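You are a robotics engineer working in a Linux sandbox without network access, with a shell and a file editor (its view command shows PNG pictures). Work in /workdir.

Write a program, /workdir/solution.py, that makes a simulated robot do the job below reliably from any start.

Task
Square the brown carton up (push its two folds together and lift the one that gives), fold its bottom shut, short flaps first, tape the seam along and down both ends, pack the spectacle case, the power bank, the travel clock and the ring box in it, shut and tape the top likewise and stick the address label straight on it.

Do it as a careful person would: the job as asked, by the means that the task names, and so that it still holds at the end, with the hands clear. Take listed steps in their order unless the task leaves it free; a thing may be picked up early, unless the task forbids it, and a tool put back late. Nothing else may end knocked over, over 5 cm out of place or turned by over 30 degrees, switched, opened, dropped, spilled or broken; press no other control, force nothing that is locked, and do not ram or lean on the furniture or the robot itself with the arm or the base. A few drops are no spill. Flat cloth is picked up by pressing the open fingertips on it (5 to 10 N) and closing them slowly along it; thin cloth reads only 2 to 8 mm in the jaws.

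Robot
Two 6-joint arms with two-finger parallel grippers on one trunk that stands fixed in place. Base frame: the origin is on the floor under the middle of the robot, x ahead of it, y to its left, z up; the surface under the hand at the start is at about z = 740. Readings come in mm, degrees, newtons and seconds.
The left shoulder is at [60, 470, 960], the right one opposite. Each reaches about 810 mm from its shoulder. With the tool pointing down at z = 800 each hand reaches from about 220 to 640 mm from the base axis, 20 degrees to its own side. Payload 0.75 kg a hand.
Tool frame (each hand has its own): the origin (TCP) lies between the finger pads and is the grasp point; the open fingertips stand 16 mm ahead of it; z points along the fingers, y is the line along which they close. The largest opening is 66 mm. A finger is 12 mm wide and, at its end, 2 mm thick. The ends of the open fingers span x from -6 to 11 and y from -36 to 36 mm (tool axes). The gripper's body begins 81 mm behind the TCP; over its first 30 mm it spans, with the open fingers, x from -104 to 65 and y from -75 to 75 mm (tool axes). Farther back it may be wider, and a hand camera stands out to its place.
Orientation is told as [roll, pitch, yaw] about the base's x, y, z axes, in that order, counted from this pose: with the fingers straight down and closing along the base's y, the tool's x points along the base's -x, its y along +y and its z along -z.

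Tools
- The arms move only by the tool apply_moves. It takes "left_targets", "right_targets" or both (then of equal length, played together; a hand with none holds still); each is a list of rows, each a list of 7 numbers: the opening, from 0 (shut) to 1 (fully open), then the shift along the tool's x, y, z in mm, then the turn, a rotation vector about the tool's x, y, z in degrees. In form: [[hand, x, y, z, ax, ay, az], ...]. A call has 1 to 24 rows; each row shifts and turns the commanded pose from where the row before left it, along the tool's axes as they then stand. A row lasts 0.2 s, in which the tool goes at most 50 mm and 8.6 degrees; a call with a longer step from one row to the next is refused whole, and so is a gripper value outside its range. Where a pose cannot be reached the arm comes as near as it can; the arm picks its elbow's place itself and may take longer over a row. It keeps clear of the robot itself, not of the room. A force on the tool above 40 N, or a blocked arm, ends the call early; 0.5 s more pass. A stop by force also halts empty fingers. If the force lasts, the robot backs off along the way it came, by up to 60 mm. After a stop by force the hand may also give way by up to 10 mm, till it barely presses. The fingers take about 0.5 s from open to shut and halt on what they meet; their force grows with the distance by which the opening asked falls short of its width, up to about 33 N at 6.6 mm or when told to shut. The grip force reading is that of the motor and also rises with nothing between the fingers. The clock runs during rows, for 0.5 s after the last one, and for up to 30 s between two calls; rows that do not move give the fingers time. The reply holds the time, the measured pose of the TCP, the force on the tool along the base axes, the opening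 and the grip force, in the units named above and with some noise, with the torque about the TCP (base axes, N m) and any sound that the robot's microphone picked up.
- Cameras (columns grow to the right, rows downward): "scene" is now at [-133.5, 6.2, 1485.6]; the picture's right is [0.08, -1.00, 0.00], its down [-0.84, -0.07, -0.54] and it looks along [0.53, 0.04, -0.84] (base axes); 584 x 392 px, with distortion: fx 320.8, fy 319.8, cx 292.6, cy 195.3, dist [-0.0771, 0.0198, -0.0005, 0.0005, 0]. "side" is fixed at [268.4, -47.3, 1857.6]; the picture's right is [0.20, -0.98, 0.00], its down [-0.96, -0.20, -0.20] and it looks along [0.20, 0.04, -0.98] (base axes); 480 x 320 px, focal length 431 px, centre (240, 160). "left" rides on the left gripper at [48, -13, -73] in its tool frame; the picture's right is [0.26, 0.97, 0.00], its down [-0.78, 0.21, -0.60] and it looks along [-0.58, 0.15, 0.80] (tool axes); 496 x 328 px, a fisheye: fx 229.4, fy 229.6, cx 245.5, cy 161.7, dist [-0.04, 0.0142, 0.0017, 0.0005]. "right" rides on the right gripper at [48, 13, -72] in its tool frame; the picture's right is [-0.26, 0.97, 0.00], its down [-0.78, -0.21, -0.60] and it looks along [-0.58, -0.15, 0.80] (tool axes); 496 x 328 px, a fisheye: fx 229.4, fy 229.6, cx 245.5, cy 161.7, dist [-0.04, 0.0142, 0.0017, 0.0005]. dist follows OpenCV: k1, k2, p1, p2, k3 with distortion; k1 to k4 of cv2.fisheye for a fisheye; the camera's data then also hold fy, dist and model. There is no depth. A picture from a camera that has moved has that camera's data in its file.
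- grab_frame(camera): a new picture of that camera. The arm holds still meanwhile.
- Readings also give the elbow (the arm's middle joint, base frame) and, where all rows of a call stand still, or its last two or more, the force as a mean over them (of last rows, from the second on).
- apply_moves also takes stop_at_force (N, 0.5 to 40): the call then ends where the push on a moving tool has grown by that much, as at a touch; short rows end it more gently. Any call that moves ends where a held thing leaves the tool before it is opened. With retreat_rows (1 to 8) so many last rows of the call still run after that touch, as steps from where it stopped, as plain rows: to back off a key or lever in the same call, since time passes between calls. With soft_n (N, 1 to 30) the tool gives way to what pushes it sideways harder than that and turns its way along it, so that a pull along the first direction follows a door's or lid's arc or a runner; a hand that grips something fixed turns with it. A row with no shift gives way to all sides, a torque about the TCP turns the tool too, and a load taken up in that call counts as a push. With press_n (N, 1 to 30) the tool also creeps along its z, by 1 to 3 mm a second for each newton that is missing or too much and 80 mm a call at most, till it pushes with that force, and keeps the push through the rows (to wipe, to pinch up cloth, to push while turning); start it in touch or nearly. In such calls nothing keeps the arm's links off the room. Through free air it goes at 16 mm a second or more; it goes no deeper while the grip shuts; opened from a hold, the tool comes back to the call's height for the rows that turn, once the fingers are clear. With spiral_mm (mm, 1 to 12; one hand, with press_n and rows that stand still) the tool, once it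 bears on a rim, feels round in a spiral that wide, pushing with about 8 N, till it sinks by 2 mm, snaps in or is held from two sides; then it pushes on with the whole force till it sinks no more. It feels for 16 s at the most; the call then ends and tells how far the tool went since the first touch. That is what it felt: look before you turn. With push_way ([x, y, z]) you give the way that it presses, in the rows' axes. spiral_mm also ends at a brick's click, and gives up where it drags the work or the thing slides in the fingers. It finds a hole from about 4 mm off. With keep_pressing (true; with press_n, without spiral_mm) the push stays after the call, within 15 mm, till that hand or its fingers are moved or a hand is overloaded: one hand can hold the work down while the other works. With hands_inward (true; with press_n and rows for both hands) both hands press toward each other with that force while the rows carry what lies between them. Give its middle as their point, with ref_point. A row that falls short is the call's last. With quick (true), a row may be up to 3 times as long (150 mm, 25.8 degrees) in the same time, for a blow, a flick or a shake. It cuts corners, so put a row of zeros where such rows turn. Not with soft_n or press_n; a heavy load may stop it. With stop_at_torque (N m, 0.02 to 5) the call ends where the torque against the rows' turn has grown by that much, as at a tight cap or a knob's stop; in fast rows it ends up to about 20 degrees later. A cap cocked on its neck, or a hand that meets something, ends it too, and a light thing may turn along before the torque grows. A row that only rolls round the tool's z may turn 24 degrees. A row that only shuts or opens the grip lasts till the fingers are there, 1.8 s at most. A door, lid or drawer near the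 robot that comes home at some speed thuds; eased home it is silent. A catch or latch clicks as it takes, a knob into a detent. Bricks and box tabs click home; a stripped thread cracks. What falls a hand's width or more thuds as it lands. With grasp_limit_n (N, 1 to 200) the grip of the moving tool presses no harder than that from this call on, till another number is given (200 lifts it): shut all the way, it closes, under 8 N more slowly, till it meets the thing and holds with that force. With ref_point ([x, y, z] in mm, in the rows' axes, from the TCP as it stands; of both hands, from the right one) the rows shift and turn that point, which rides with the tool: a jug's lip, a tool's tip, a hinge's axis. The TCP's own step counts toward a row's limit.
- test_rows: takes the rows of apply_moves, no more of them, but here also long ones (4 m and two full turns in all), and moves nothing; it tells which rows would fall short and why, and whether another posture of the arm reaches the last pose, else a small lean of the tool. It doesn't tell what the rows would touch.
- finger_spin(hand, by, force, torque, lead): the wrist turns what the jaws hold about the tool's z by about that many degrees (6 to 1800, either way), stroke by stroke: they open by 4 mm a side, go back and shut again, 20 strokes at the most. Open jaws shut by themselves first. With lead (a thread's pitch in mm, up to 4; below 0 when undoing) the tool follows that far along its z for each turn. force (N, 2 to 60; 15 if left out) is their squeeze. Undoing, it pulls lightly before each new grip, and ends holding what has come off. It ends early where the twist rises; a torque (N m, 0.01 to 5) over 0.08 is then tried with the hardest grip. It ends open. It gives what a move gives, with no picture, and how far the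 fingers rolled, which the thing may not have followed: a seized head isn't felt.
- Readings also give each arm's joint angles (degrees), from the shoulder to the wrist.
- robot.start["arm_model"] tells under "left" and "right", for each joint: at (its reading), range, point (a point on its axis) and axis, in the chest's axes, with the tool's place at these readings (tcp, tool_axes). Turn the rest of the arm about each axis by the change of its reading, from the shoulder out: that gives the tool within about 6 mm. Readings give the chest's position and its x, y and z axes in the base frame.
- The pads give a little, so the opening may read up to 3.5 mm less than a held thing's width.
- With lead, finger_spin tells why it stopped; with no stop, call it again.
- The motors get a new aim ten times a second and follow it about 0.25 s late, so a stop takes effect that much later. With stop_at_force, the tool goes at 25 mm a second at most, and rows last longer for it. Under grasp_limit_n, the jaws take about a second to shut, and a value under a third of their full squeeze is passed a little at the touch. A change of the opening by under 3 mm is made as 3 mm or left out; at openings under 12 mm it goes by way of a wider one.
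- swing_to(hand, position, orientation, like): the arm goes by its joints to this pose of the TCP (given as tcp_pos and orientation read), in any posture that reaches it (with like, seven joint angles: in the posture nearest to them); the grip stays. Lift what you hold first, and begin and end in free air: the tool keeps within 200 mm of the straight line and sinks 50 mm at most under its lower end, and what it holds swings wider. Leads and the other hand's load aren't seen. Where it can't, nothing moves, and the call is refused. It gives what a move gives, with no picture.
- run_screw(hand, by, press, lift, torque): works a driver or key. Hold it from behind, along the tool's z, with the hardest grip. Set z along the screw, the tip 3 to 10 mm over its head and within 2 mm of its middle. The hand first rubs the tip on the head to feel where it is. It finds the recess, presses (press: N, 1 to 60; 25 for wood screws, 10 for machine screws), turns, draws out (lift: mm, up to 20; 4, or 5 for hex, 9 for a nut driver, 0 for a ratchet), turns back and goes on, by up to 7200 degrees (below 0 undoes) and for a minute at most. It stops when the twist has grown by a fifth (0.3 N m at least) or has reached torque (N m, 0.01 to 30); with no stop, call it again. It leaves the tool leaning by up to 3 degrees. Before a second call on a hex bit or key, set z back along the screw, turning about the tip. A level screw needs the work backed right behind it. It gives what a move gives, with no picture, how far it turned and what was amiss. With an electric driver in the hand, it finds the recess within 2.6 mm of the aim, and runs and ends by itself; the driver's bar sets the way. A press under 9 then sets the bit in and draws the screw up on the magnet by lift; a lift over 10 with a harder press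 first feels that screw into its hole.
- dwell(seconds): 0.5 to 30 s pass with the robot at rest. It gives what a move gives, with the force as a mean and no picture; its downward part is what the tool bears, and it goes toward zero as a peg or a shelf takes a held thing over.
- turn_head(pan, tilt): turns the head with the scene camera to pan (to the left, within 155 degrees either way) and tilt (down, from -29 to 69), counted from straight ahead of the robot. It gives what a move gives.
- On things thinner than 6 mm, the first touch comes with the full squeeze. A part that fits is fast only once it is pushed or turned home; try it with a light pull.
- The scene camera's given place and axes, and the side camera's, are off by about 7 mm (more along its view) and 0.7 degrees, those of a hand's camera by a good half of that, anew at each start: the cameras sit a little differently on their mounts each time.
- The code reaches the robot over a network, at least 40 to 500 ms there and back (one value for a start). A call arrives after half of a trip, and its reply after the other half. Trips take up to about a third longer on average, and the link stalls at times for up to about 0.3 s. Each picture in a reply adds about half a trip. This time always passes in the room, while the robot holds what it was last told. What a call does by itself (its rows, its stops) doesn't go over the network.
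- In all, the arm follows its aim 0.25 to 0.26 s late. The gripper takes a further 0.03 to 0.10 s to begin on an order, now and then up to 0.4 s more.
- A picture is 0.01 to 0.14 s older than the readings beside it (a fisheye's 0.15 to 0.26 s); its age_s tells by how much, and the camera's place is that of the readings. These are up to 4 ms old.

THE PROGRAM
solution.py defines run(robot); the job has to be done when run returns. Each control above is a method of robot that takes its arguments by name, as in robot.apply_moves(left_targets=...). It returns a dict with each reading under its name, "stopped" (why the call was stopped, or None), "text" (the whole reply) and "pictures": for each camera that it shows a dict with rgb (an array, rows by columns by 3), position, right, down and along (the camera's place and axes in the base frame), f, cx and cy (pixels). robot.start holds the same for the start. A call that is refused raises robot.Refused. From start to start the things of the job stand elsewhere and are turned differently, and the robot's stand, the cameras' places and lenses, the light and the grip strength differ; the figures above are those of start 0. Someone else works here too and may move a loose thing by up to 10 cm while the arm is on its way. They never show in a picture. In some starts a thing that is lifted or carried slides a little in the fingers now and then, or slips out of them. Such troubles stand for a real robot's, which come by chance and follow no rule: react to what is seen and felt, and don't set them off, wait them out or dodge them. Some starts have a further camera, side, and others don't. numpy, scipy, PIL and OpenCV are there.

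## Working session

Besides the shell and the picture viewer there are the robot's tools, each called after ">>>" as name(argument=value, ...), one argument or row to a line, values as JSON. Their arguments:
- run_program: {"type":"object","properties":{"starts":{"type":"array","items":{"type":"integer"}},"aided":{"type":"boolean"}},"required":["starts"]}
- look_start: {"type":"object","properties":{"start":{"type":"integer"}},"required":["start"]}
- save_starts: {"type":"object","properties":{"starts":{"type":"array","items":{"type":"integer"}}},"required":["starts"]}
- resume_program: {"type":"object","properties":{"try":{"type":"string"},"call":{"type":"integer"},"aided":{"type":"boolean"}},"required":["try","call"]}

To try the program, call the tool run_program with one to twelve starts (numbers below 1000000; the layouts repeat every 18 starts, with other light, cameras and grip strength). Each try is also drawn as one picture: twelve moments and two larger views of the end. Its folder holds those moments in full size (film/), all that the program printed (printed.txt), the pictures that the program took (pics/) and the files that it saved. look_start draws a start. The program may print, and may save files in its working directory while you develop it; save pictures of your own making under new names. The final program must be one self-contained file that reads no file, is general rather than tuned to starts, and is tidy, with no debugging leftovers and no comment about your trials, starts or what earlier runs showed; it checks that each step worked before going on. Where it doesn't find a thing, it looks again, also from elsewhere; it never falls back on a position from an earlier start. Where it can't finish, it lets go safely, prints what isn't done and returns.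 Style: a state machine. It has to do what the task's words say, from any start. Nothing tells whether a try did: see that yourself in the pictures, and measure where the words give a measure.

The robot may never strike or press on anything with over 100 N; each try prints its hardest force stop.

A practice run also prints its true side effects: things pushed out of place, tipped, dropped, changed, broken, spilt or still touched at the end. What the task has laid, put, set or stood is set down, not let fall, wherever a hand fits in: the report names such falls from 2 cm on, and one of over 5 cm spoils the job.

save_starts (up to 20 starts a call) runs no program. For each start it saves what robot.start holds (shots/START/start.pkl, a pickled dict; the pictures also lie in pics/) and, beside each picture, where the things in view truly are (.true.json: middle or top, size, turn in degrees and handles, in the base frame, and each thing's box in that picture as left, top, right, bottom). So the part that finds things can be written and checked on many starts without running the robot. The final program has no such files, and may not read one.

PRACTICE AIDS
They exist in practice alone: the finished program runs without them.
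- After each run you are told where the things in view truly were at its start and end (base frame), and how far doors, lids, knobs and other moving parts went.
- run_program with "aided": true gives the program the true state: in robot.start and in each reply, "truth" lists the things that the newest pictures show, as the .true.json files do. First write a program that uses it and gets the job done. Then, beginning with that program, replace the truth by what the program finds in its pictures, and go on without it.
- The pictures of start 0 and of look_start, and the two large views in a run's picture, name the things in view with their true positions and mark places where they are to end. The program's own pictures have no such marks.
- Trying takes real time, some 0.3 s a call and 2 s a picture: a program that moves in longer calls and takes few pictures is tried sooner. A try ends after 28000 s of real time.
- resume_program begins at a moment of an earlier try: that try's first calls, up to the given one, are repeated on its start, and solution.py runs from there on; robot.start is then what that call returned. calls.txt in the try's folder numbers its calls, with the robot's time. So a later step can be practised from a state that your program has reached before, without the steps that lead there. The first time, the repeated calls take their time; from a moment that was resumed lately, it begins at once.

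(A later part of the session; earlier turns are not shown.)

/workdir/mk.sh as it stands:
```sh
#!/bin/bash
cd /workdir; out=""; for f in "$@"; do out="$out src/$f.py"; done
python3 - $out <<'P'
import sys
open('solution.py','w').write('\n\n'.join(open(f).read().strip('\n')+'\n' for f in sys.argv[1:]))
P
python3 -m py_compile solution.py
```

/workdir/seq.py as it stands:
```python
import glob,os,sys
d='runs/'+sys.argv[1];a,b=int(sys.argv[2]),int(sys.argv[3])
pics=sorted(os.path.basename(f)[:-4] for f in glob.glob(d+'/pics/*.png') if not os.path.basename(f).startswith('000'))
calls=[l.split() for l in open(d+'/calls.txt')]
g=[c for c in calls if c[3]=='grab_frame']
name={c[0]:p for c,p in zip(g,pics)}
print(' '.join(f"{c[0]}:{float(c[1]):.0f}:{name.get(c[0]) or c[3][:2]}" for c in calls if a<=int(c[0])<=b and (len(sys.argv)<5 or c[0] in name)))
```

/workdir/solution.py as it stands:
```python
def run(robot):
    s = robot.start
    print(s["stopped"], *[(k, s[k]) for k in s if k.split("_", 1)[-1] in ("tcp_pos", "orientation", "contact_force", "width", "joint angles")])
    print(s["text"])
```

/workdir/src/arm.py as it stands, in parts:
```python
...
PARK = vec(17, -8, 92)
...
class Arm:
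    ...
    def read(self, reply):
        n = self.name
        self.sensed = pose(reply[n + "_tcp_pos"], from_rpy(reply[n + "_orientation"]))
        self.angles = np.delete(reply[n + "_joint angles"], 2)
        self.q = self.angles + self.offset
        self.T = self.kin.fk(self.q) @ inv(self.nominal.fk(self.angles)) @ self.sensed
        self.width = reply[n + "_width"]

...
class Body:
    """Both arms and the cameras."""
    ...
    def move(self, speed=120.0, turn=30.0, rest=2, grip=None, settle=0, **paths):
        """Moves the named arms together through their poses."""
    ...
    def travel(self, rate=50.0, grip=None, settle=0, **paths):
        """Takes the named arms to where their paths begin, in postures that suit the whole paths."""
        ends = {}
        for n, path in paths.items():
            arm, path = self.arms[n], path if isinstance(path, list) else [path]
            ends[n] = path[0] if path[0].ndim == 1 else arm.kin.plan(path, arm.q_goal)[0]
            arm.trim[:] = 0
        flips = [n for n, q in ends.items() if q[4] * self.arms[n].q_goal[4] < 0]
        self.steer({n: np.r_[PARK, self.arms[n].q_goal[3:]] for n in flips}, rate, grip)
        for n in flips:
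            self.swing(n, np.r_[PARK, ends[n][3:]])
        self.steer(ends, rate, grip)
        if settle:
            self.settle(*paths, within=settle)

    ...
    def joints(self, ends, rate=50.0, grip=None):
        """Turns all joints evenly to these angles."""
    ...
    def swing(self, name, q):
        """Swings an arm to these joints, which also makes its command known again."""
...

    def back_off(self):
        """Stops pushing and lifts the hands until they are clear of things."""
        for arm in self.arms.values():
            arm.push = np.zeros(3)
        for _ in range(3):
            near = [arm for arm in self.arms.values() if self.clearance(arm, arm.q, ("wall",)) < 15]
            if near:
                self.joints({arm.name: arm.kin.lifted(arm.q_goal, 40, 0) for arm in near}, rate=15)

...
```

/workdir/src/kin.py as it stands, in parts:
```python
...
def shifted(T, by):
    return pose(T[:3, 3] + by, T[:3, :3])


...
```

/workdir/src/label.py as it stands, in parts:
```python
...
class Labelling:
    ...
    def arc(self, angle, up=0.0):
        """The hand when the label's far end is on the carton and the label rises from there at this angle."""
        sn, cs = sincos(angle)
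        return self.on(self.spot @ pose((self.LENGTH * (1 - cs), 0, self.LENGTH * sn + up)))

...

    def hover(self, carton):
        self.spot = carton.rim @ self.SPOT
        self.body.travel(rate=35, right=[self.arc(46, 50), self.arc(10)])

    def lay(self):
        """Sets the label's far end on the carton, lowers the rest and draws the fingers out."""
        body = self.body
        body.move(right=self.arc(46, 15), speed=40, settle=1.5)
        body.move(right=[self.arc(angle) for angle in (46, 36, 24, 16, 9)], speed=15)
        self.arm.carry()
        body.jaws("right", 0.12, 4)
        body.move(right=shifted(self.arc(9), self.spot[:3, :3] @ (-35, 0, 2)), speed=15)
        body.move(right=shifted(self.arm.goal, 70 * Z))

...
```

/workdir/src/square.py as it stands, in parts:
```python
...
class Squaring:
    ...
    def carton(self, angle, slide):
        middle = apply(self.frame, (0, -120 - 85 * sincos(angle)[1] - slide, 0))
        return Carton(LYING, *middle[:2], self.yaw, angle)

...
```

```bash
cd /workdir && for f in runs/1[01]*/notes.txt runs/09[6-9]*/notes.txt; do awk -v f=$f '/^== lay_label/{p=1;print f, last;next} /see /{last=$0} p&&/fit scene/{print "      ",$0;p=0}' $f; done | paste - - | cut -c6-150 | tail -50; cat src/see.py
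```

```text
107_start5003/notes.txt   see upright 357 -87 143 89 85 90 88 90	           fit scene [356.3 -90.1 142.   89.1] 0.60/15
097_start54/notes.txt   see 356 -100 145 89 87 90 89 90 0.83/60	runs/097_start55/notes.txt   see 360 -101 143 88 90 90 88 90 0.71/67
097_start57/notes.txt   see 362 -97 144 89 86 90 88 90 0.68/67	runs/097_start59/notes.txt   see 360 -103 145 89 90 90 88 90 0.74/58
097_start63/notes.txt   see 358 -98 143 89 84 90 87 90 0.82/80	runs/097_start65/notes.txt   see 361 -104 146 89 87 90 88 90 0.67/55
099_start72/notes.txt   see 357 -88 143 88 90 90 89 90 0.68/63	runs/099_start73/notes.txt   see 356 -87 143 88 84 90 89 90 0.71/75
099_start74/notes.txt   see 357 -86 142 89 85 90 88 90 0.77/71	runs/099_start75/notes.txt   see 359 -87 143 89 87 90 89 90 0.70/64
099_start76/notes.txt   see 360 -88 143 89 90 90 89 90 0.70/69	runs/099_start77/notes.txt   see 355 -89 143 88 90 90 89 90 0.69/61
099_start81/notes.txt   see 359 -91 142 88 90 90 89 90 0.82/72	runs/099_start83/notes.txt   see 358 -88 143 89 90 90 89 90 0.66/65
099_start84/notes.txt   see 355 -87 143 88 90 90 89 90 0.78/60	runs/099_start85/notes.txt   see 351 -91 143 87 90 90 89 90 0.83/67
099_start87/notes.txt   see 360 -92 144 90 89 90 88 90 0.85/68	runs/099_start88/notes.txt   see 355 -85 143 88 90 90 89 90 0.90/70
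CORNERS = np.array([(x, y, z) for x in (-1, 1) for y in (-1, 1) for z in (-1, 1)], float)
FLAP_INSET = (1.0, 4.0)
EDGES = [(k, np.insert(vec(a, b), k, 0)) for k in range(3) for a in (-1, 1) for b in (-1, 1)]


def carton_plates(shear=90.0, bottom=(0, 0, 0, 0), top=(0, 0, 0, 0)):
    """The carton as boxes: x along the seam, z toward its top; flaps go front, left, back, right."""
    sn, cs = sincos(shear)
    slant = vec(-cs, sn, 0) * 85
    folds = [-120 * X - slant, 120 * X - slant, 120 * X + slant, -120 * X + slant]
    plates = []
    for i in range(4):
        a, b = folds[i], folds[(i + 1) % 4]
        along, length, height = unit(b - a), np.linalg.norm(b - a) / 2, 47.0 if i % 2 else 50.5
        wall = pose((a + b) / 2 + 2 * np.cross(along, Z), np.column_stack([along, np.cross(Z, along), Z]))
        plates.append((wall, vec(length, 2, height)))
        for end, angle in ((-1, bottom[i]), (1, top[i])):
            hinge = wall @ pose(end * height * Z, rot(X, -end * angle))
            plates.append((hinge @ pose(end * 43 * Z), vec(length - FLAP_INSET[i % 2], 2, 42.5)))
    return plates


def placed(T, boxes):
    return [(T @ F, half) for F, half in boxes]


def depth(boxes, eye, rays):
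    """How far each ray goes to the nearest of the boxes."""
    F = np.array([b[0] for b in boxes])
    half = np.array([b[1] for b in boxes])[:, None]
    origin = np.einsum("bi,bij->bj", eye - F[:, :3, 3], F[:, :3, :3])[:, None]
    d = rays @ F[:, :3, :3]
    d = 1 / np.where(np.abs(d) < 1e-9, 1e-9, d)
    near = (-origin * d - half * np.abs(d)).max(2)
    far = (-origin * d + half * np.abs(d)).min(2)
    return np.where((near <= far) & (far > 0), near, np.inf).min(0)


def outline(picture, boxes, spacing=7.0):
    """Points of the boxes' outline: each one's box, place in that box, pixel and outward normal."""
    eye = picture.T[:3, 3]
    owner, local, world, ahead, middle = [], [], [], [], []
    for i, (F, half) in enumerate(boxes):
        view = apply(inv(F), eye)
        for k, corner in EDGES:
            if np.delete(corner * view > half, k).sum() != 1:
                continue
            count = int(2 * half[k] * picture.focal[0] / np.linalg.norm(view - corner * half) / spacing)
            p = corner * half + np.outer((np.arange(count) + 0.5) * 2 / max(count, 1) - 1, np.eye(3)[k] * half)
            owner += [i] * count
            local.append(p)
            world.append(apply(F, p))
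            ahead.append(world[-1] + F[:3, k])
            middle.append(apply(F, p * np.eye(3)[k]))
    local, world, ahead, middle = map(np.vstack, (local, world, ahead, middle))
    if not len(local):
        return np.zeros(0, int), local, local[:, :2], local[:, :2]
    pixel = picture.project(world)
    normal = (picture.project(ahead) - pixel)[:, ::-1] * (1, -1)
    normal /= np.maximum(np.linalg.norm(normal, axis=1), 1e-9)[:, None]
    inward = picture.project(world + 0.05 * (middle - world)) - pixel
    normal *= -np.sign((normal * inward).sum(1))[:, None]
    keep = picture.shows(pixel) & (world[:, 2] > TABLE - 2)
    for out in (0.15, 2.5):
        keep &= np.isinf(depth(boxes, eye, picture.rays(pixel + out * normal)))
    return np.array(owner)[keep], local[keep], pixel[keep], normal[keep]


def sample(image, pixels):
    pixels = pixels.astype(np.float32)
    return cv2.remap(image, pixels[..., 0], pixels[..., 1], cv2.INTER_LINEAR, borderMode=cv2.BORDER_REPLICATE)


def find_edges(picture, likeness, pixel, normal, reach):
    """Along each normal, where the thing's colour ends, and how clearly."""
    steps = np.arange(-reach - 5, reach + 5.01, 0.5)
    line = pixel[:, None] + steps[:, None] * normal[:, None]
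    beside = (normal[:, ::-1] * (1, -1))[:, None]
    like, colour = (sum(sample(image, line + s * beside) for s in (-2, -1, 0, 1, 2)) / 5
                    for image in (likeness, picture.rgb.astype(np.float32)))
    kernel = np.r_[np.linspace(0.5, 1, 8), 0, -np.linspace(1, 0.5, 8)]
    step = cv2.filter2D(like, -1, kernel[None] / kernel[:8].sum()) * (np.abs(steps) <= reach)
    step *= cv2.erode(sample(picture.clear, line), np.ones((1, 11))) > 0.5
    best = (step * (1 - 0.3 * (steps / (reach + 1)) ** 2)).argmax(1).clip(10, len(steps) - 11)
    rows = np.arange(len(pixel))[:, None]
    near = colour[rows, best[:, None] + np.arange(-6, 7)]
    contrast = near[:, :2].mean(1) - near[:, -2:].mean(1)
    share = ((near - near[:, -2:].mean(1)[:, None]) @ contrast[..., None])[..., 0]
    share = np.clip(share / np.maximum((contrast ** 2).sum(1), 1)[:, None], -0.1, 1.1)
    return steps[best] + (share.sum(1) - 6.5) * 0.5, step[rows[:, 0], best]


def tint(picture):
    """Redness, yellowness and lightness as logarithms, on which the light has little bearing."""
    c = np.log(cv2.GaussianBlur(picture.rgb.astype(np.float32), (0, 0), 0.7) + 6)
    return np.dstack([c[..., 0] - c[..., 1], c[..., 1] - c[..., 2], c.mean(2)])


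def ramp(value, low, high):
    return np.clip((value - low) / (high - low), 0, 1).astype(np.float32)


def prism(frame, radius, half, pairs=8):
    """A cylinder about the frame's z as boxes."""
    side = radius * math.tan(math.pi / 2 / pairs)
    return [(frame @ pose((0, 0, 0), rot(Z, 180 * k / pairs)), vec(radius, side, half)) for k in range(pairs)]


def finger_points(width, side):
    y = width / 2
    return vec(*[(x, side * (y + out), z) for z, xs, outs in (
        (17, (-6, 9), (0, 3)), (-50, (-28, 28), (0, 30)), (-68, (-28, 28), (0, 34))) for x in xs for out in outs])


def hide(picture, points, margin=3):
    """Marks the hull of these points as showing nothing of use."""
    points = np.vstack([points, (points[:, None] + points[None]).reshape(-1, 3) / 2])
    points = points[apply(inv(picture.T), points)[:, 2] > 5]
    if len(points) > 2:
        hull = cv2.convexHull(np.round(picture.project(points)).clip(-3000, 3000).astype(np.int32))
        cv2.fillConvexPoly(picture.clear, hull, 0)
        cv2.polylines(picture.clear, [hull], True, 0, 2 * margin + 1)


def nudge(x):
    return pose(x[:3], from_rotvec(x[3:6]))


class Fit:
    """Fits a model's outline to views; model(x) gives its boxes and the cameras' poses, or None for those.

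    A view is a picture, how like the thing each of its pixels is and, if only some boxes are so, their numbers.
    """

    def __init__(self, model, views, start, spread, reaches=(12, 6, 3, 3), extra=lambda x: []):
        self.model, self.views, self.extra = model, views, extra
        self.x, spread = vec(*start), vec(*spread)
        prior = self.x.copy()
        for reach in reaches:
            self.measure(reach)
            base = self.misses(self.x)
            J = np.column_stack([(self.misses(self.x + 0.02 * d) - base) / 0.02 for d in np.diag(spread)])
            step = np.zeros(len(spread))
            for scale in np.geomspace(reach / 2, max(0.5, reach / 8), 6):
                weight = 2 / (1 + ((base + J @ step) / scale) ** 2) / max(1.0, scale) ** 2
                H = J.T @ (J * weight[:, None]) + np.eye(len(spread))
                step = np.linalg.solve(H, (prior - self.x) / spread - J.T @ (weight * base))
            self.x += step * spread
        self.agreed = int((np.abs(self.misses(self.x)) < 1.2).sum())
        self.share = self.agreed / max(self.expected, 1)

    def measure(self, reach):
        """Finds the edges that the views show within so many pixels of the outline."""
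        boxes, cameras = self.model(self.x)
        self.marks, self.expected = [], 0
        for i, (picture, likeness, *chosen) in enumerate(self.views):
            picture.T = picture.T if cameras is None else cameras[i]
            parts = np.array(chosen or range(len(boxes)))
            owner, local, pixel, normal = outline(picture, [boxes[k] for k in parts], 7.0 if picture.fisheye else 4.0)
            owner = parts[owner]
            offset, step = find_edges(picture, likeness, pixel, normal, reach) if len(owner) else (owner, owner)
            keep = step > 0.35
            self.expected += (step != 0).sum()
            self.marks.append((owner[keep], local[keep], (pixel + offset[:, None] * normal)[keep], normal[keep]))

    def misses(self, x):
        """By how many pixels the outline misses these edges."""
        boxes, cameras = self.model(x)
        frames = np.array([F for F, _ in boxes])
        misses = [self.extra(x)]
        for i, (owner, local, pixel, normal) in enumerate(self.marks):
            points = np.einsum("nij,nj->ni", frames[owner, :3, :3], local) + frames[owner, :3, 3]
            seen = self.views[i][0].project(points, None if cameras is None else cameras[i])
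            misses.append(((seen - pixel) * normal).sum(1))
        return np.concatenate(misses)


def search(view, boxes, centre, reach, turn, step=8.0):
    """The shift in x and y and the turn about centre that lay the boxes' outline best on a picture."""
    picture, likeness = view
    owner, local, pixel, normal = outline(picture, boxes, 6.0)
    if not len(owner):
        return np.zeros(3)
    eye, frames = picture.T[:3, 3], np.array([F for F, _ in boxes])
    world = np.einsum("nij,nj->ni", frames[owner, :3, :3], local) + frames[owner, :3, 3]
    far = np.linalg.norm(world - eye, axis=1)[:, None]
    margin = step * picture.focal[0] / far
    sides = np.array([eye + far * picture.rays(pixel + s * margin * normal) for s in (-1, 1)]) - centre
    line = np.arange(-(reach // step), reach // step + 1) * step
    shifts = np.array([(x, y, 0) for x in line for y in line if math.hypot(x, y) <= reach])
    best = []
    for angle in np.linspace(-turn, turn, 1 + 2 * int(turn / 5)):
        pixels = picture.project(centre + (sides @ rot(Z, angle).T)[:, None] + shifts[:, None])
        step_up = sample(likeness, pixels[0]) - sample(likeness, pixels[1])
        shown = sample(picture.clear, pixels[0]) * sample(picture.clear, pixels[1])
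        score = (step_up * shown).mean(1) - np.linalg.norm(shifts, axis=1) / 2000 - abs(angle) / 1000
        best.append((score.max(), *shifts[score.argmax(), :2], angle))
    return vec(*max(best)[1:])
```

```bash
cd /workdir && cat runs/09[7-9]_*/printed.txt runs/10[0-7]_*/printed.txt runs/114_*/printed.txt | grep -E "^(FAILED )?[a-z_]+: " | sed -E 's/^FAILED //; s/ [0-9]+$//' | sort | uniq -c | sort -rn; grep -c "seems" runs/09[7-9]_*/printed.txt runs/10[0-7]_*/printed.txt | grep -v ":0"
cat > src/e51.py <<'E'
def run(robot):
    b=Body(robot);a=b.right;a.grip=0
    rng=np.random.default_rng(1)
    def long(w):
        try: b.swing('right',np.r_[PARK,w]);return True
        except robot.Refused as e: return False
    def short():
        q=a.q_goal.copy();q[4]=20*np.sign(q[4]);b.joints({'right':q});q=q*(1,1,1,1,-1,1)
        try: b.swing('right',q);return True
        except robot.Refused as e: print(e);return False
    print('long',long(REST[3:]))
    print('short',short(),a.q.round())
    b.joints({'right':REST});print(a.q.round())
    for k in range(14):
        w=vec(rng.uniform(-150,150),np.sign(a.q[4])*rng.uniform(40,100),rng.uniform(-150,150))
        b.joints({'right':np.r_[PARK,w]})
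        e=vec(rng.uniform(-150,150),-np.sign(a.q[4])*rng.uniform(40,100),rng.uniform(-150,150))
        ok=short();b.joints({'right':np.r_[PARK,e]})
        print(w.round(),e.round(),ok,(a.q[3:]-e).round())
E
./mk.sh kin cam $(cat parts.txt) e51
```

```text
     10 take_good: an arm was stopped
      8 take_gun: an arm was stopped
      8 fold_short: an arm was stopped
      5 tape: an arm was stopped
      4 tape: the roller did not meet the wall
      4 lay_label: the carton was moved
      4 flip: the right arm did not reach its posture
      3 stow: the power bank did not go down freely
      3 left_width: 0.0
      3 left_grip_force: 23.7
      3 lay_label: it found no way there; nothing moved
      3 check_tape: the tape does not lie all along the seam and down both ends
      2 take_good: the ring box was moved
      2 stow: the ring box is not in the hand
      2 flip: an arm was stopped
      1 tape: the tape gun is not in the hand
      1 tape: the roller did not get over the edge
      1 take_good: the travel clock was moved
      1 take_good: the power bank was moved
      1 t: 842.8
      1 t: 813.3
      1 t: 519.5
      1 stow: the travel clock is not in the hand
      1 stow: the spectacle case is not in the hand
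      1 stow: the power bank is not in the hand
      1 square: the carton was moved
      1 smooth_label: the right arm did not reach its posture
      1 right_width: 65.7
      1 right_width: 65.6
      1 right_width: 0.0
      1 right_tcp_pos: [457.4, -456.7, 903.1]
      1 right_tcp_pos: [373.2, -516.9, 1245.1]
      1 right_tcp_pos: [361.8, -521.0, 1239.7]
      1 right_orientation: [22.3, 45.1, -107.1]
      1 right_orientation: [2.3, -32.6, -10.1]
      1 right_orientation: [2.1, -29.1, -11.5]
      1 right_grip_force: 24.4
      1 right_grip_force: 0.1
      1 right_grip_force: 0.0
      1 right_ft_torque: [0.02, -0.01, -0.02]
      1 right_ft_torque: [-0.1, -0.05, -0.19]
      1 right_ft_torque: [-0.01, 0.0, 0.0]
      1 right_elbow: [149.0, -498.0, 1251.1]
      1 right_elbow: [12.1, -461.0, 1262.1]
      1 right_elbow: [11.1, -461.1, 1261.8]
      1 right_contact_force: [0.7, -0.4, -0.2]
      1 right_contact_force: [-1.6, 1.1, -1.0]
      1 right_contact_force: [-0.4, -1.3, 0.8]
      1 left_tcp_pos: [572.6, 311.3, 830.3]
      1 left_tcp_pos: [521.9, 352.8, 831.2]
      1 left_tcp_pos: [369.7, 526.5, 1242.5]
      1 left_orientation: [0.8, 23.9, 92.4]
      1 left_orientation: [-0.8, -31.3, 10.8]
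      1 left_orientation: [-0.2, 24.9, -166.8]
      1 left_ft_torque: [0.05, 0.12, -0.08]
      1 left_ft_torque: [0.02, -0.05, -0.05]
      1 left_ft_torque: [-0.04, 0.19, -0.05]
      1 left_elbow: [304.1, 432.8, 1141.0]
      1 left_elbow: [227.0, 409.9, 1209.0]
      1 left_elbow: [13.0, 460.9, 1261.9]
      1 left_contact_force: [5.8, -1.5, 1.1]
      1 left_contact_force: [0.6, 1.9, 1.7]
      1 left_contact_force: [-2.1, -0.6, 0.2]
      1 lay_label: the carton seems to have been moved
      1 fold_short: the carton is not where it should be
```

>>> resume_program(
  try="114_start135",
  call=628,
)

```text
start 135: the program crashed; ended at 1632 s after 68 calls; force stops 0; side effects: none; picture: runs/116_start135/film.png
truly, at the start (base frame, mm): spectacle case middle [321.0, 231.0, 757.0], turned 5.0 degrees; brown carton inside top [405.0, 49.0, 828.0], turned -111.0 degrees; power bank middle [402.0, 361.0, 751.0], turned -115.0 degrees; travel clock middle [252.0, 315.0, 753.0], turned 88.0 degrees; ring box middle [290.0, 455.0, 757.0], turned -1.0 degrees; address label middle [566.0, -449.0, 815.0], turned -92.0 degrees; brown carton back bottom flap middle [300.0, -93.0, 752.0], turned to 0.0 degrees (shut 90.0, open 0.0); brown carton back wall middle [387.0, -126.0, 752.0], turned to 178.0 degrees (shut 90.0, open 0.0); brown carton back top flap middle [475.0, -159.0, 752.0], turned to 0.0 degrees (shut 90.0, open 0.0); brown carton front bottom flap middle [359.0, 66.0, 742.0], turned to 0.0 degrees (shut 90.0, open 0.0); brown carton left bottom flap middle [375.0, 98.0, 749.0], turned to 0.0 degrees (shut 90.0, open 0.0); brown carton left wall middle [459.0, 66.0, 749.0], turned to 2.0 degrees (shut 90.0, open 0.0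); brown carton front top flap middle [535.0, 0.0, 742.0], turned to 0.0 degrees (shut 90.0, open 0.0); brown carton left top flap middle [544.0, 34.0, 749.0], turned to 0.0 degrees (shut 90.0, open 0.0); red tape gun middle [370.0, -443.0, 769.0], turned 53.0 degrees; carton leaflet middle [742.0, 13.0, 873.0], turned -81.0 degrees
truly, at the end (base frame, mm): brown carton middle [311.0, -159.0, 792.0], turned 141.0 degrees; address label middle [639.0, -409.0, 881.0], turned -50.0 degrees
truly, parts that move: brown carton back bottom flap turns from 90 (shut) to 0 (open) degrees: 0 at the start, 0 to 0 on the way, 0 at the end; brown carton back wall turns from 90 (shut) to 0 (open) degrees: 178 at the start, 178 to 178 on the way, 178 at the end; brown carton back top flap turns from 90 (shut) to 0 (open) degrees: 0 at the start, 0 to 90.2 on the way, 90.2 at the end; brown carton front bottom flap turns from 90 (shut) to 0 (open) degrees: 0 at the start, 0 to 0 on the way, 0 at the end; brown carton left bottom flap turns from 90 (shut) to 0 (open) degrees: 0 at the start, 0 to 0 on the way, 0 at the end; brown carton left wall turns from 90 (shut) to 0 (open) degrees: 2 at the start, 2 to 2 on the way, 2 at the end; brown carton front top flap turns from 90 (shut) to 0 (open) degrees: 0 at the start, 0 to 90.2 on the way, 90.2 at the end; brown carton left top flap turns from 90 (shut) to 0 (open) degrees: 0 at the start, 0 to 89.9 on the way, 89.9 at the end
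long False
short True [  17.   -8.   91.  131.   20. -150.]
[-10. -20.  80.   0.  90.  -0.]
[   4.   97. -107.] [135. -59. -23.] True [-0.  0.  0.]
[ 98. -65.  15.] [-142.   85.   11.] True [ 0. -0. -0.]
[-51.  87. -59.] [-14. -48. -29.] True [-0.  0. -0.]
[-89. -56.  75.] [-66.  69. 144.] True [ 0.  0. -0.]
[138.  83.  12.] [-67. -50. 141.] True [-0.  0.  0.]
[  5. -47.  37.] [ 83.  77. 125.] True [-0. -0.  0.]
[-138.   72.  -12.] [-131.  -78.  106.] True [-0.  0.  0.]
[ 28. -56. 102.] [ 3. 71. 76.] True [-0. -0.  0.]
[-106.   89.   55.] [ 86. -51.  91.] True [-0. -0.  0.]
[-93. -45. 107.] [108.  93.  -8.] True [0. 0. 0.]
[-68.  40.  44.] [ 66. -90. -65.] True [-0.  0. -0.]
[-85. -78.  92.] [139.  49.  -5.] True [-0.  0. -0.]
Traceback (most recent call last):
  File "solution.py", line 2223, in run
    ok=short();b.joints({'right':np.r_[PARK,e]})
  File "solution.py", line 2214, in short
    try: b.swing('right',q);return True
         ~~~~~~~^^^^^^^^^^^
  File "solution.py", line 762, in swing
    raise Failed("the %s arm did not reach its posture" % name)
<run_path>.Failed: the right arm did not reach its posture
```

```bash
cd /workdir && python seq.py 114_start129 150 750 p
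```

```text
150:354:181_scene 163:394:195_scene 165:400:197_scene 182:438:215_scene 183:438:216_scene 189:452:222_right 192:455:225_right 200:468:234_right 206:484:240_right 208:490:243_scene 254:606:292_right 265:638:304_scene 266:639:305_scene 269:642:308_scene 270:642:309_scene 276:655:315_right 279:658:318_right 286:670:325_right 291:685:331_right 293:690:333_scene 339:807:381_right 349:832:392_scene 350:833:393_scene 354:842:397_right 359:858:402_scene 371:884:414_scene 377:901:420_scene 398:948:441_scene 399:948:442_scene 400:949:443_scene 401:949:444_scene 406:959:449_left 409:963:452_left 422:990:465_left 423:990:466_scene 436:1018:479_scene 437:1018:480_scene 438:1018:481_scene 443:1028:486_left 446:1031:489_left 460:1062:503_left 461:1062:504_scene 476:1094:519_scene 477:1094:520_scene 478:1094:521_scene 482:1102:525_left 485:1105:528_left 497:1131:540_left 498:1132:541_scene 508:1156:551_scene 509:1156:552_scene 510:1156:553_scene 515:1166:558_left 518:1169:561_left 531:1193:574_left 532:1194:575_scene 544:1220:587_scene 547:1227:590_scene 561:1255:604_scene 564:1263:607_scene 582:1310:625_scene 585:1317:628_scene 604:1358:647_scene 605:1358:648_scene 611:1372:654_right 614:1375:657_right 621:1387:664_right 626:1400:669_right 628:1406:671_scene 675:1523:719_right 686:1550:730_scene 687:1550:731_scene 691:1558:735_right 694:1566:738_scene 698:1573:742_right 711:1599:755_right 716:1613:760_scene 728:1643:772_right
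```

```bash
cd /workdir && python -c "
import cv2,numpy as np
d='runs/114_start129/pics/'
def c(n): return cv2.resize(cv2.imread(d+n+'.png')[150:290,250:440],(640,470),interpolation=cv2.INTER_CUBIC)
def r(n): return cv2.resize(cv2.imread(d+n+'.png'),(640,430))
cv2.imwrite('v.png',np.vstack([np.hstack([c('305_scene'),c('393_scene')]),np.hstack([r('397_right'),r('292_right')])]))"
cat > src/e51.py <<'E'
def run(robot):
    b=Body(robot);a=b.right;a.grip=0
    rng=np.random.default_rng(1)
    def short():
        q=a.q_goal.copy();q[4]=25*np.sign(q[4]);b.joints({'right':q});q=q*(1,1,1,1,-1,1)
        try: b.swing('right',q);return True
        except (Failed,robot.Refused) as e: print(e,q.round(),a.q.round(),a.T[:3,3].round());return False
    short()
    for k in range(30):
        w=vec(rng.uniform(-150,150),np.sign(a.q[4])*rng.uniform(40,100),rng.uniform(-150,150))
        e=vec(rng.uniform(-150,150),-np.sign(a.q[4])*rng.uniform(40,100),rng.uniform(-150,150))
        if k<12: continue
        b.joints({'right':np.r_[PARK,w]})
        ok=short()
        if not ok: print(w,e);break
    print(k)
E
./mk.sh kin cam $(cat parts.txt) e51; tail -8 runs/116_start135/calls.txt
```

```text
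688 1611.9 s apply_moves
689 1614.7 s apply_moves
690 1616.3 s swing_to
691 1621.7 s apply_moves
692 1624.5 s apply_moves
693 1627.1 s apply_moves
694 1629.7 s apply_moves
695 1631.5 s swing_to
```

View /workdir/v.png

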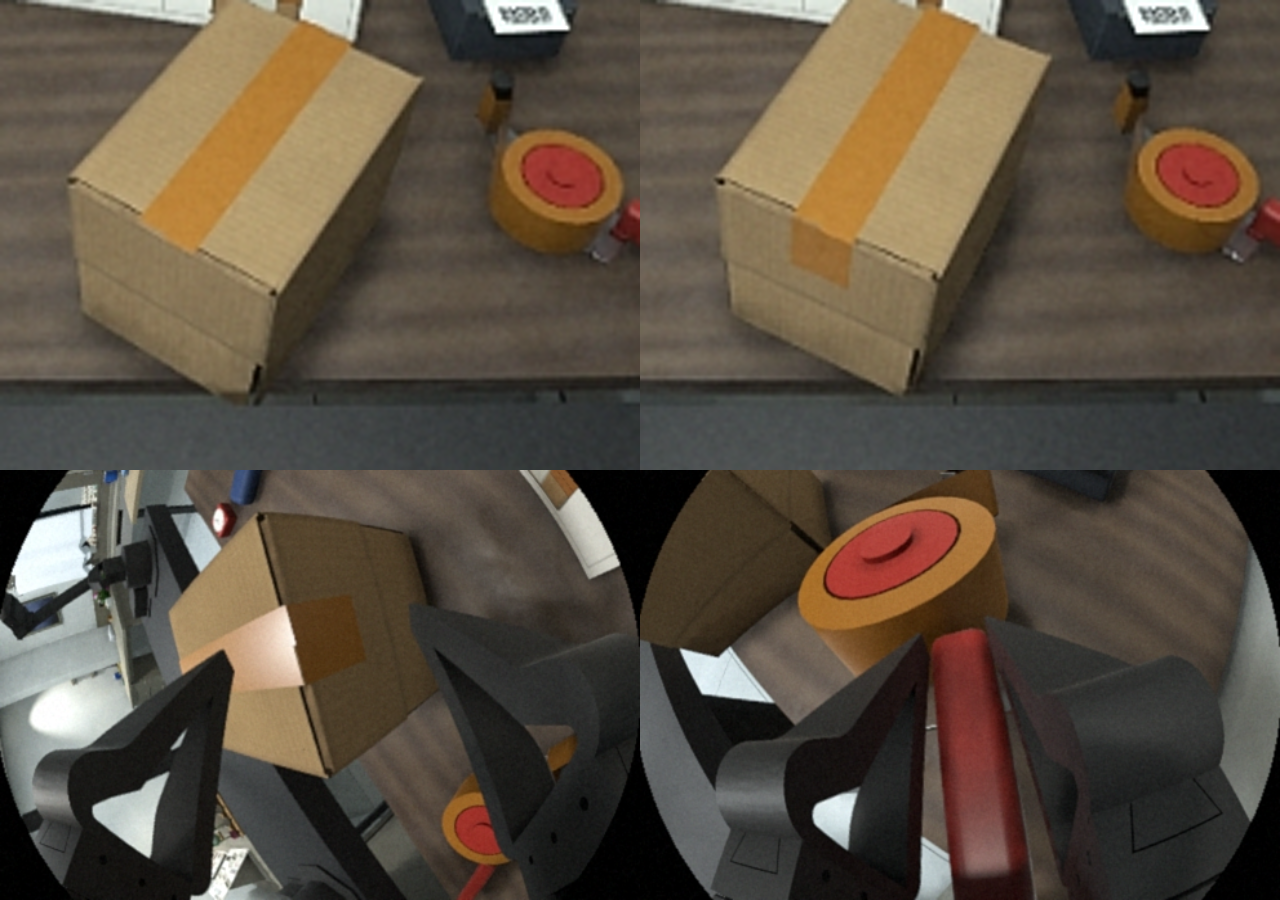

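View /workdir/runs/116_start135/film.png

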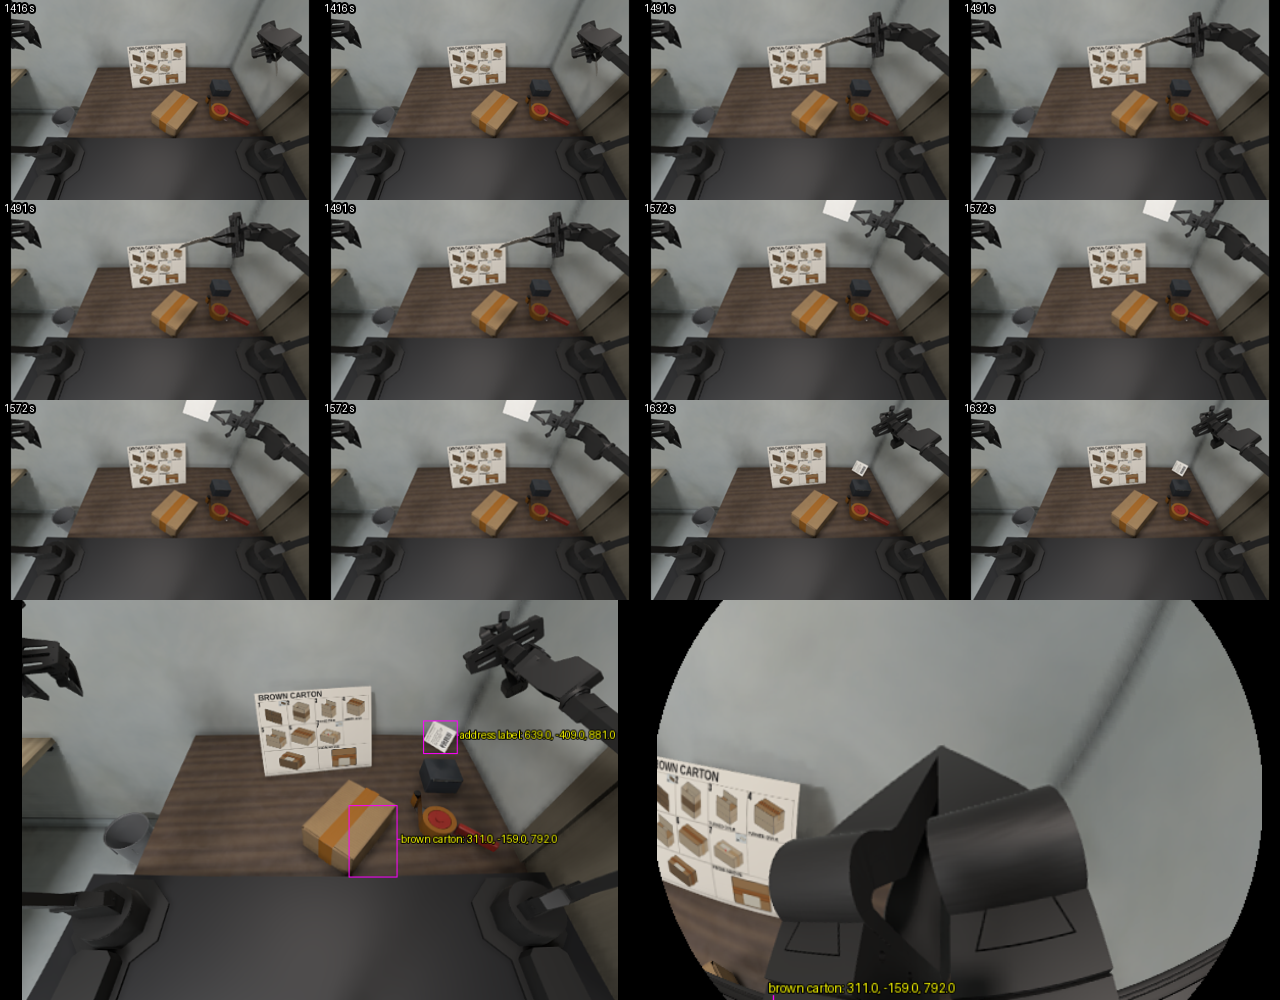

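```bash
cd /workdir && grep -l "check_tape: " runs/09[7-9]_*/printed.txt runs/1*/printed.txt; sed -n '208,256p' runs/114_start129/calls.txt | awk '{printf "%s:%.1f ", $1,$2-p; p=$2}'; echo; sed -n '293,341p' runs/114_start129/calls.txt | awk '{printf "%s:%.1f ", $1,$2-p; p=$2}'; echo; ls runs/114_start129/film; grep -n "^#" runs/107_start5003/notes.txt | tail -32
```

```text
runs/097_start70/printed.txt
runs/106_start114/printed.txt
runs/114_start129/printed.txt
208:490.0 209:1.8 210:1.2 211:1.6 212:1.6 213:1.4 214:1.1 215:2.4 216:1.6 217:1.2 218:1.2 219:1.9 220:2.2 221:2.0 222:1.8 223:1.9 224:5.4 225:5.2 226:1.9 227:4.4 228:5.4 229:1.1 230:1.7 231:1.6 232:5.4 233:1.4 234:3.9 235:5.4 236:2.4 237:1.4 238:1.4 239:2.0 240:1.4 241:2.2 242:1.7 243:1.8 244:2.0 245:4.9 246:2.0 247:5.4 248:1.4 249:2.6 250:5.4 251:4.4 252:4.4 253:1.2 254:0.1 255:1.4 256:5.6 
293:690.4 294:1.9 295:1.6 296:1.6 297:1.4 298:1.0 299:2.5 300:1.6 301:1.2 302:1.2 303:1.4 304:1.9 305:2.0 306:2.2 307:1.4 308:5.5 309:5.0 310:1.8 311:4.5 312:5.4 313:1.0 314:1.6 315:1.6 316:5.5 317:1.4 318:3.8 319:5.5 320:3.8 321:1.2 322:1.5 323:1.4 324:1.6 325:1.8 326:1.8 327:3.3 328:2.4 329:1.6 330:4.8 331:2.0 332:5.6 333:1.4 334:2.4 335:5.4 336:3.3 337:4.4 338:1.1 339:0.1 340:3.2 341:1.2 
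00_0s.png
01_143s.png
02_400s.png
03_639s.png
04_901s.png
05_1018s.png
06_1094s.png
07_1156s.png
08_1310s.png
09_1406s.png
10_1550s.png
11_1685s.png
68:#239 [124  -7  62] [122 -12] 1.0
69:#240 [122 -22  62] [120 -28] 1.0 rip
70:#241 [120 -36  62] [119 -41] 1.0
71:#242 [119 -36  50] [115 -44] 1.0
72:#243 [115 -35  43] [114 -45] 1.0 snap
73:#244 [165 -52  30] [170 -57] 0.6
74:#245 [175  40  10] [179  36] 0.3
162:#587 [-148  -52  -40] [-148  -52] 0.0
163:#588 [-137  -52  -40] [-138  -54] 0.0
164:#589 [-136  -52  -40] [-136  -52] 0.0 rip
165:#590 [-136  -52  -40] [-130  -50] 0.3
166:#591 [-130  -52  -40] [-127  -53] 0.6 rip
167:#592 [-127  -34  -40] [-126  -37] 1.0 rip snap rip
168:#593 [-126  -13  -40] [-126  -16] 1.0 rip
169:#594 [-126    7  -40] [-126    1] 1.0 rip
170:#595 [-137    5  -40] [-136    3] 0.0
171:#597 [-113   20    5] [-112   18] 0.0
172:#598 [-113   13    5] [-114   14] 0.0 rip
173:#599 [-20  13   8] [-20  14] 0.0 rip rip rip
174:#605 [120  13  12] [126   7] 0.0 rip rip rip
175:#606 [121  13  25] [123  11] 0.0
176:#608 [132  -7  62] [133  -9] 0.0
177:#609 [136  -8  62] [133  -9] 0.0
178:#610 [133  -7  62] [125  -9] 0.6 rip
179:#611 [125  -1  62] [123  -6] 1.0
180:#612 [123  -9  62] [123 -13] 1.0
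181:#613 [123 -24  62] [122 -24] 1.0 rip
182:#614 [122 -40  62] [122 -40] 1.0 snap rip
183:#615 [122 -41  50] [119 -44] 1.0
184:#616 [119 -39  43] [120 -44] 1.0 snap
185:#617 [165 -52  30] [165 -54] 0.6
186:#618 [175  40  10] [176  37] 0.3
```

```bash
cd /workdir && python - <<'E'
import re
s=open('src/label.py').read()
s=s.replace('''    def hover(self, carton):
        self.spot = carton.rim @ self.SPOT
        self.body.travel(rate=35, right=[self.arc(46, 50), self.arc(10)])
''','''    def hover(self, carton):
        """Brings the label beside the carton, where the arm does not hide that."""
        self.spot = carton.rim @ self.SPOT
        self.body.travel(rate=35, right=[shifted(self.arc(46, 50), (30, -170, 20)), self.arc(46, 50), self.arc(10)])
''')
s=s.replace('''        body.move(right=self.arc(46, 15), speed=40, settle=1.5)
''','''        body.move(right=self.arc(46, 50), speed=80, rest=0)
        body.move(right=self.arc(46, 15), speed=40, settle=1.5)
''')
open('src/label.py','w').write(s)
s=open('src/arm.py').read()
s=s.replace('''            self.swing(n, np.r_[PARK, ends[n][3:]])
''','''            self.bend_over(n, np.r_[PARK, ends[n][3:]])
''')
s=s.replace('''    def back_off(self):
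''','''    def bend_over(self, name, q):
        """Swings a wrist through its straight position to these joints or, if that is refused, only just through."""
        try:
            self.swing(name, q)
        except self.robot.Refused:
            q = self.arms[name].q_goal.copy()
            q[4] = math.copysign(22, q[4])
            self.joints({name: q})
            self.swing(name, q * (1, 1, 1, 1, -1, 1))

    def back_off(self):
''')
open('src/arm.py','w').write(s)
E
./b.sh whole; cat src/whole.py; cat mocks.sh; sed -n 1,200p mock.py | cut -c1-220; cat src/cam.py
```

```text
def run(robot):
    job,state=begin(robot);loop(job,state);job.leave();print(job.undone or 'done')
#!/bin/bash
# mock several starts up to the end, 2 at a time; print only warnings
cd /workdir; echo "$@" | tr ' ' '\n' | OMP_NUM_THREADS=1 OPENBLAS_NUM_THREADS=1 xargs -P2 -I{} sh -c 'python3 mock.py {} > /tmp/mock_{}.txt 2>&1'
for i in "$@"; do echo "-- $i"; grep -v 'seat\|^cal\|label right\|laid' /tmp/mock_$i.txt | cut -c1-130; done
"""Kinematic stand-in for the robot: python3 mock.py [start]  (runs solution.py, flat-shaded pictures of robot.world)"""
import sys,pickle,numpy as np
G={};exec(compile(open('/workdir/solution.py').read(),'solution.py','exec'),G);globals().update({k:v for k,v in G.items() if not k.startswith('__')})
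class Mock:
    class Refused(Exception): pass
    mock=True
    def __init__(s,n):
        s.start=pickle.load(open(f'/workdir/shots/{n}/start.pkl','rb'));s.t=0;s.calls=0
        import json;s.start['truth']=json.load(open(f'/workdir/shots/{n}/pics/000_scene.true.json'))
        if isinstance(s.start['truth'],dict): s.start['truth']=[v for v in s.start['truth'].values() if isinstance(v,list)][0]
        s.K={n:Kinematics(n) for n in SIDE};s.q={n:np.delete(s.start[n+'_joint angles'],2) for n in SIDE};s.cmd={n:s.K[n].fk(s.q[n]) for n in SIDE};s.qc=dict(s.q);s.w={n:66. for n in SIDE}
        s.M={n:inv(s.cmd[n])@Picture(s.start['pictures'][n]).T for n in SIDE};s.scene=Picture(s.start['pictures']['scene']).T
        s.world=placed(lying(*true_flat(s.start['truth']),2),carton_plates(2));s.least={}
    def resume(s,f):
        c=s.ck=pickle.load(open(f,'rb'));s.t=c['t'];s.file=f;c['arms']=c['body']['arms']
        for n in SIDE: a=c['arms'][n];s.q[n]=a['angles'].copy();s.qc[n]=s.q[n].copy();s.cmd[n]=a['command'].copy();s.w[n]=a['width']
        s.turn_head(0,50);s.start.update(s.reply()|{'pictures':s.start['pictures']})
    def others(s):
        if not hasattr(s,'things'):
            s.things={};t={x['name']:x for x in s.start['truth']};g=t.get('red tape gun',dict(handles=[(400,-480,769)],yaw=50));s.gun=pose(g['handles'][0],rot(Z,g['yaw']))
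            for g,col in zip(GOODS,((30,45,110),(32,32,34),(170,40,40),(80,35,110))):
                if g.name in t: s.things[g.name]=(placed(g.lying(*t[g.name]['centre'][:2],t[g.name]['yaw']),g.boxes),col)
        j=s.job;l=[x for x in s.start['truth'] if 'address' in x['name']] or [dict(centre=(650,-400),yaw=-110)];F=label_lying(*l[0]['centre'][:2],l[0]['yaw']+90)
        if j.labelling and s.body.right.grip==0 and s.body.right.T[0,3]>450: s.peeled=True
        if hasattr(s,'peeled') and j.labelling.spot is None: j.labelling.spot=j.carton.rim@j.labelling.SPOT
        s.things['label']=(placed(j.labelling.spot if hasattr(s,'peeled') else F,LABEL),(250,250,250))
        G=s.body.right.T@s.body.right.grasp if s.body.right.weight>3 else s.gun
        return s.things|dict(handle=(placed(G,GUN[:3]),(170,60,52)),roll=(placed(G,GUN[3:11]),(170,105,40)),hub=(placed(G,GUN[11:]),(170,60,52)))
    def between(s,n):
        p=s.cmd[n][:3,3]
        if n=='right' and hasattr(s,'gun') and (s.body.right.weight>3 or np.linalg.norm(p-apply(s.gun,(45,0,0)))<25): return 21.3
        j=getattr(s,'job',None)
        if n=='left' and j and j.packing and j.unpacked and j.packing.good is j.unpacked[0]: return 2*j.packing.good.half[1]
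        return 2.5
    def reply(s):
        r=dict(t=s.t,stopped=None,text='',pictures={});s.calls+=1
        for n in SIDE:
            T=s.K[n].fk(s.q[n]);r.update({n+'_tcp_pos':T[:3,3].tolist(),n+'_orientation':to_rpy(T[:3,:3]),n+'_joint angles':np.insert(s.q[n],2,0),n+'_width':s.w[n],n+'_contact_force':[0,0,0],n+'_grip_force':0})
        return r
    def goto(s,n,near):
        q=s.K[n].ik(s.cmd[n],near)[0];a=getattr(s,'body',None) and s.body.arms[n];tau=s.K[n].effort(q,[(a.contact,a.load),(a.middle,a.weight*Z)] if a else []);band=PLAY+RUB*abs(tau);rest=q-GIVE*tau;s.qc[n]=q;s.q[n]=np.cl
    def apply_moves(s,**a):
        for n in SIDE:
            rows=a.get(n+'_targets',[]);assert len(rows)<=24
            for r in rows:
                assert 0<=r[0]<=1 and np.linalg.norm(r[1:4])<=50 and np.linalg.norm(r[4:])<=8.6
                s.cmd[n]=s.cmd[n]@pose(r[1:4],from_rotvec(r[4:]));s.goto(n,s.qc[n]);s.w[n]=max(66*r[0],s.between(n))
        s.t+=.2*max(len(a.get(n+'_targets',[])) for n in SIDE)+.5;return s.reply()
    def swing_to(s,hand,position,orientation,like):
        s.cmd[hand]=pose(position,from_rpy(orientation));s.goto(hand,np.delete(like,2));s.t+=3;return s.reply()
    def dwell(s,seconds): assert .5<=seconds<=30;s.t+=seconds;return s.reply()
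    def turn_head(s,pan,tilt):
        s.scene=pose((-125,0,1490),rot(Z,pan)@rot(Y,tilt)@np.column_stack([-Y,-Z,X]));return s.reply()
    def grab_frame(s,camera):
        d=dict(s.start['pictures'][camera]);T=s.scene if camera=='scene' else s.K[camera].fk(s.q[camera])@s.M[camera]
        d.update(position=T[:3,3],right=T[:3,0],down=T[:3,1],along=T[:3,2]);P=Picture(d)
        if hasattr(s,'ck'):
            if camera=='scene': T=T@s.ck['body']['head']
            else: a=s.ck['arms'][camera];T=s.K[camera].fk(s.q[camera]+a['offset'])@s.M[camera]@a['mount']
            P.T=T
        v,u=np.indices(P.clear.shape);hit=np.isfinite(depth(s.world,T[:3,3],P.rays(np.c_[u.ravel(),v.ravel()]))).reshape(u.shape)
        im=np.where(hit[...,None],(160,130,85),(85,66,56)).astype(float)
        if hasattr(s,'ck'): im[...,2]*=np.exp(np.log(136/91)-np.ravel(s.ck['body']['card'][camera])[:2][-1])
        far=depth(s.world,T[:3,3],P.rays(np.c_[u.ravel(),v.ravel()]))
        for boxes,col in getattr(s,'others',dict)().values():
            d2=depth(boxes,T[:3,3],P.rays(np.c_[u.ravel(),v.ravel()]));im[(d2<far).reshape(u.shape)]=col;far=np.minimum(far,d2)
        im=im.astype('uint8')
        if camera in SIDE:
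            for sd in(-1,1): hide(P,apply(s.K[camera].fk(s.q[camera]),finger_points(s.w[camera]-3,sd)-Z),0)
            im[P.clear==0]=25
        d['rgb']=cv2.GaussianBlur(im,(0,0),.8);s.calls+=1
        return dict(pictures={camera:d},text='')
if __name__=='__main__':
    import os;os.makedirs('/tmp/mk',exist_ok=True);os.chdir('/tmp/mk')
    import glob
    m=Mock(int(sys.argv[1].split('start')[-1])%18)
    if sys.argv[2:]: m.resume(glob.glob('/workdir/runs/%s*/k_*_%s.pkl'%(sys.argv[1],sys.argv[2]))[0])
    G['run'](m);print('mock done t=%.0f calls=%d'%(m.t,m.calls))
# ---- Fitting models to pictures ----

class Picture:
    """A camera picture with its lens and its place in the base frame."""

    def __init__(self, data):
        self.rgb = np.asarray(data["rgb"])
        axes = np.column_stack([data["right"], data["down"], data["along"]])
        u, _, v = np.linalg.svd(axes)
        self.T = pose(data["position"], u @ v)
        self.focal = vec(data["f"], data.get("fy", data["f"]))
        self.centre = vec(data["cx"], data["cy"])
        self.dist = np.asarray(data.get("dist", np.zeros(5)), float)
        self.fisheye = data.get("model") == "fisheye"
        self.size = vec(self.rgb.shape[1], self.rgb.shape[0])
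        self.clear = np.zeros(self.rgb.shape[:2], np.float32)
        self.clear[2:-2, 2:-2] = 1
        if self.fisheye:
            v, u = np.indices(self.clear.shape)
            self.clear[np.hypot(u - self.centre[0], v - self.centre[1]) > 0.485 * self.size[0]] = 0

    def shows(self, pixels):
        u, v = np.round(np.clip(pixels, 0, self.size - 1)).astype(int).T
        return self.clear[v, u] > 0

    def project(self, points, T=None):
        """The pixels of points in the base frame."""
        c = apply(inv(self.T if T is None else T), np.atleast_2d(points))
        k = self.dist
        if self.fisheye:
            r = np.maximum(np.hypot(c[..., 0], c[..., 1]), 1e-9)
            t = np.minimum(np.arctan2(r, c[..., 2]), 1.8)
            t2 = t * t
            xy = c[..., :2] * (t * (1 + t2 * (k[0] + t2 * (k[1] + t2 * (k[2] + t2 * k[3])))) / r)[..., None]
        else:
            x, y = np.moveaxis(np.clip(c[..., :2] / np.maximum(c[..., 2:], 1e-3), -3, 3), -1, 0)
            r2 = x * x + y * y
            g = 1 + r2 * (k[0] + r2 * (k[1] + r2 * k[4]))
            xy = np.stack([x * g + 2 * k[2] * x * y + k[3] * (r2 + 2 * x * x),
                           y * g + k[2] * (r2 + 2 * y * y) + 2 * k[3] * x * y], -1)
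        return xy * self.focal + self.centre

    def rays(self, pixels):
        """The directions, in the base frame, in which pixels look."""
        xy = ((np.atleast_2d(pixels) - self.centre) / self.focal).astype(float)
        if self.fisheye:
            d = np.maximum(np.linalg.norm(xy, axis=1), 1e-9)
            t, k = d.copy(), self.dist
            for _ in range(8):
                t2 = t * t
                t = d / (1 + t2 * (k[0] + t2 * (k[1] + t2 * (k[2] + t2 * k[3]))))
            c = np.column_stack([xy * (np.sin(t) / d)[:, None], np.cos(t)])
        else:
            xy = cv2.undistortPoints(xy[:, None], np.eye(3), self.dist)[:, 0]
            c = np.column_stack([xy, np.ones(len(xy))])
            c /= np.linalg.norm(c, axis=1)[:, None]
        return c @ self.T[:3, :3].T
```

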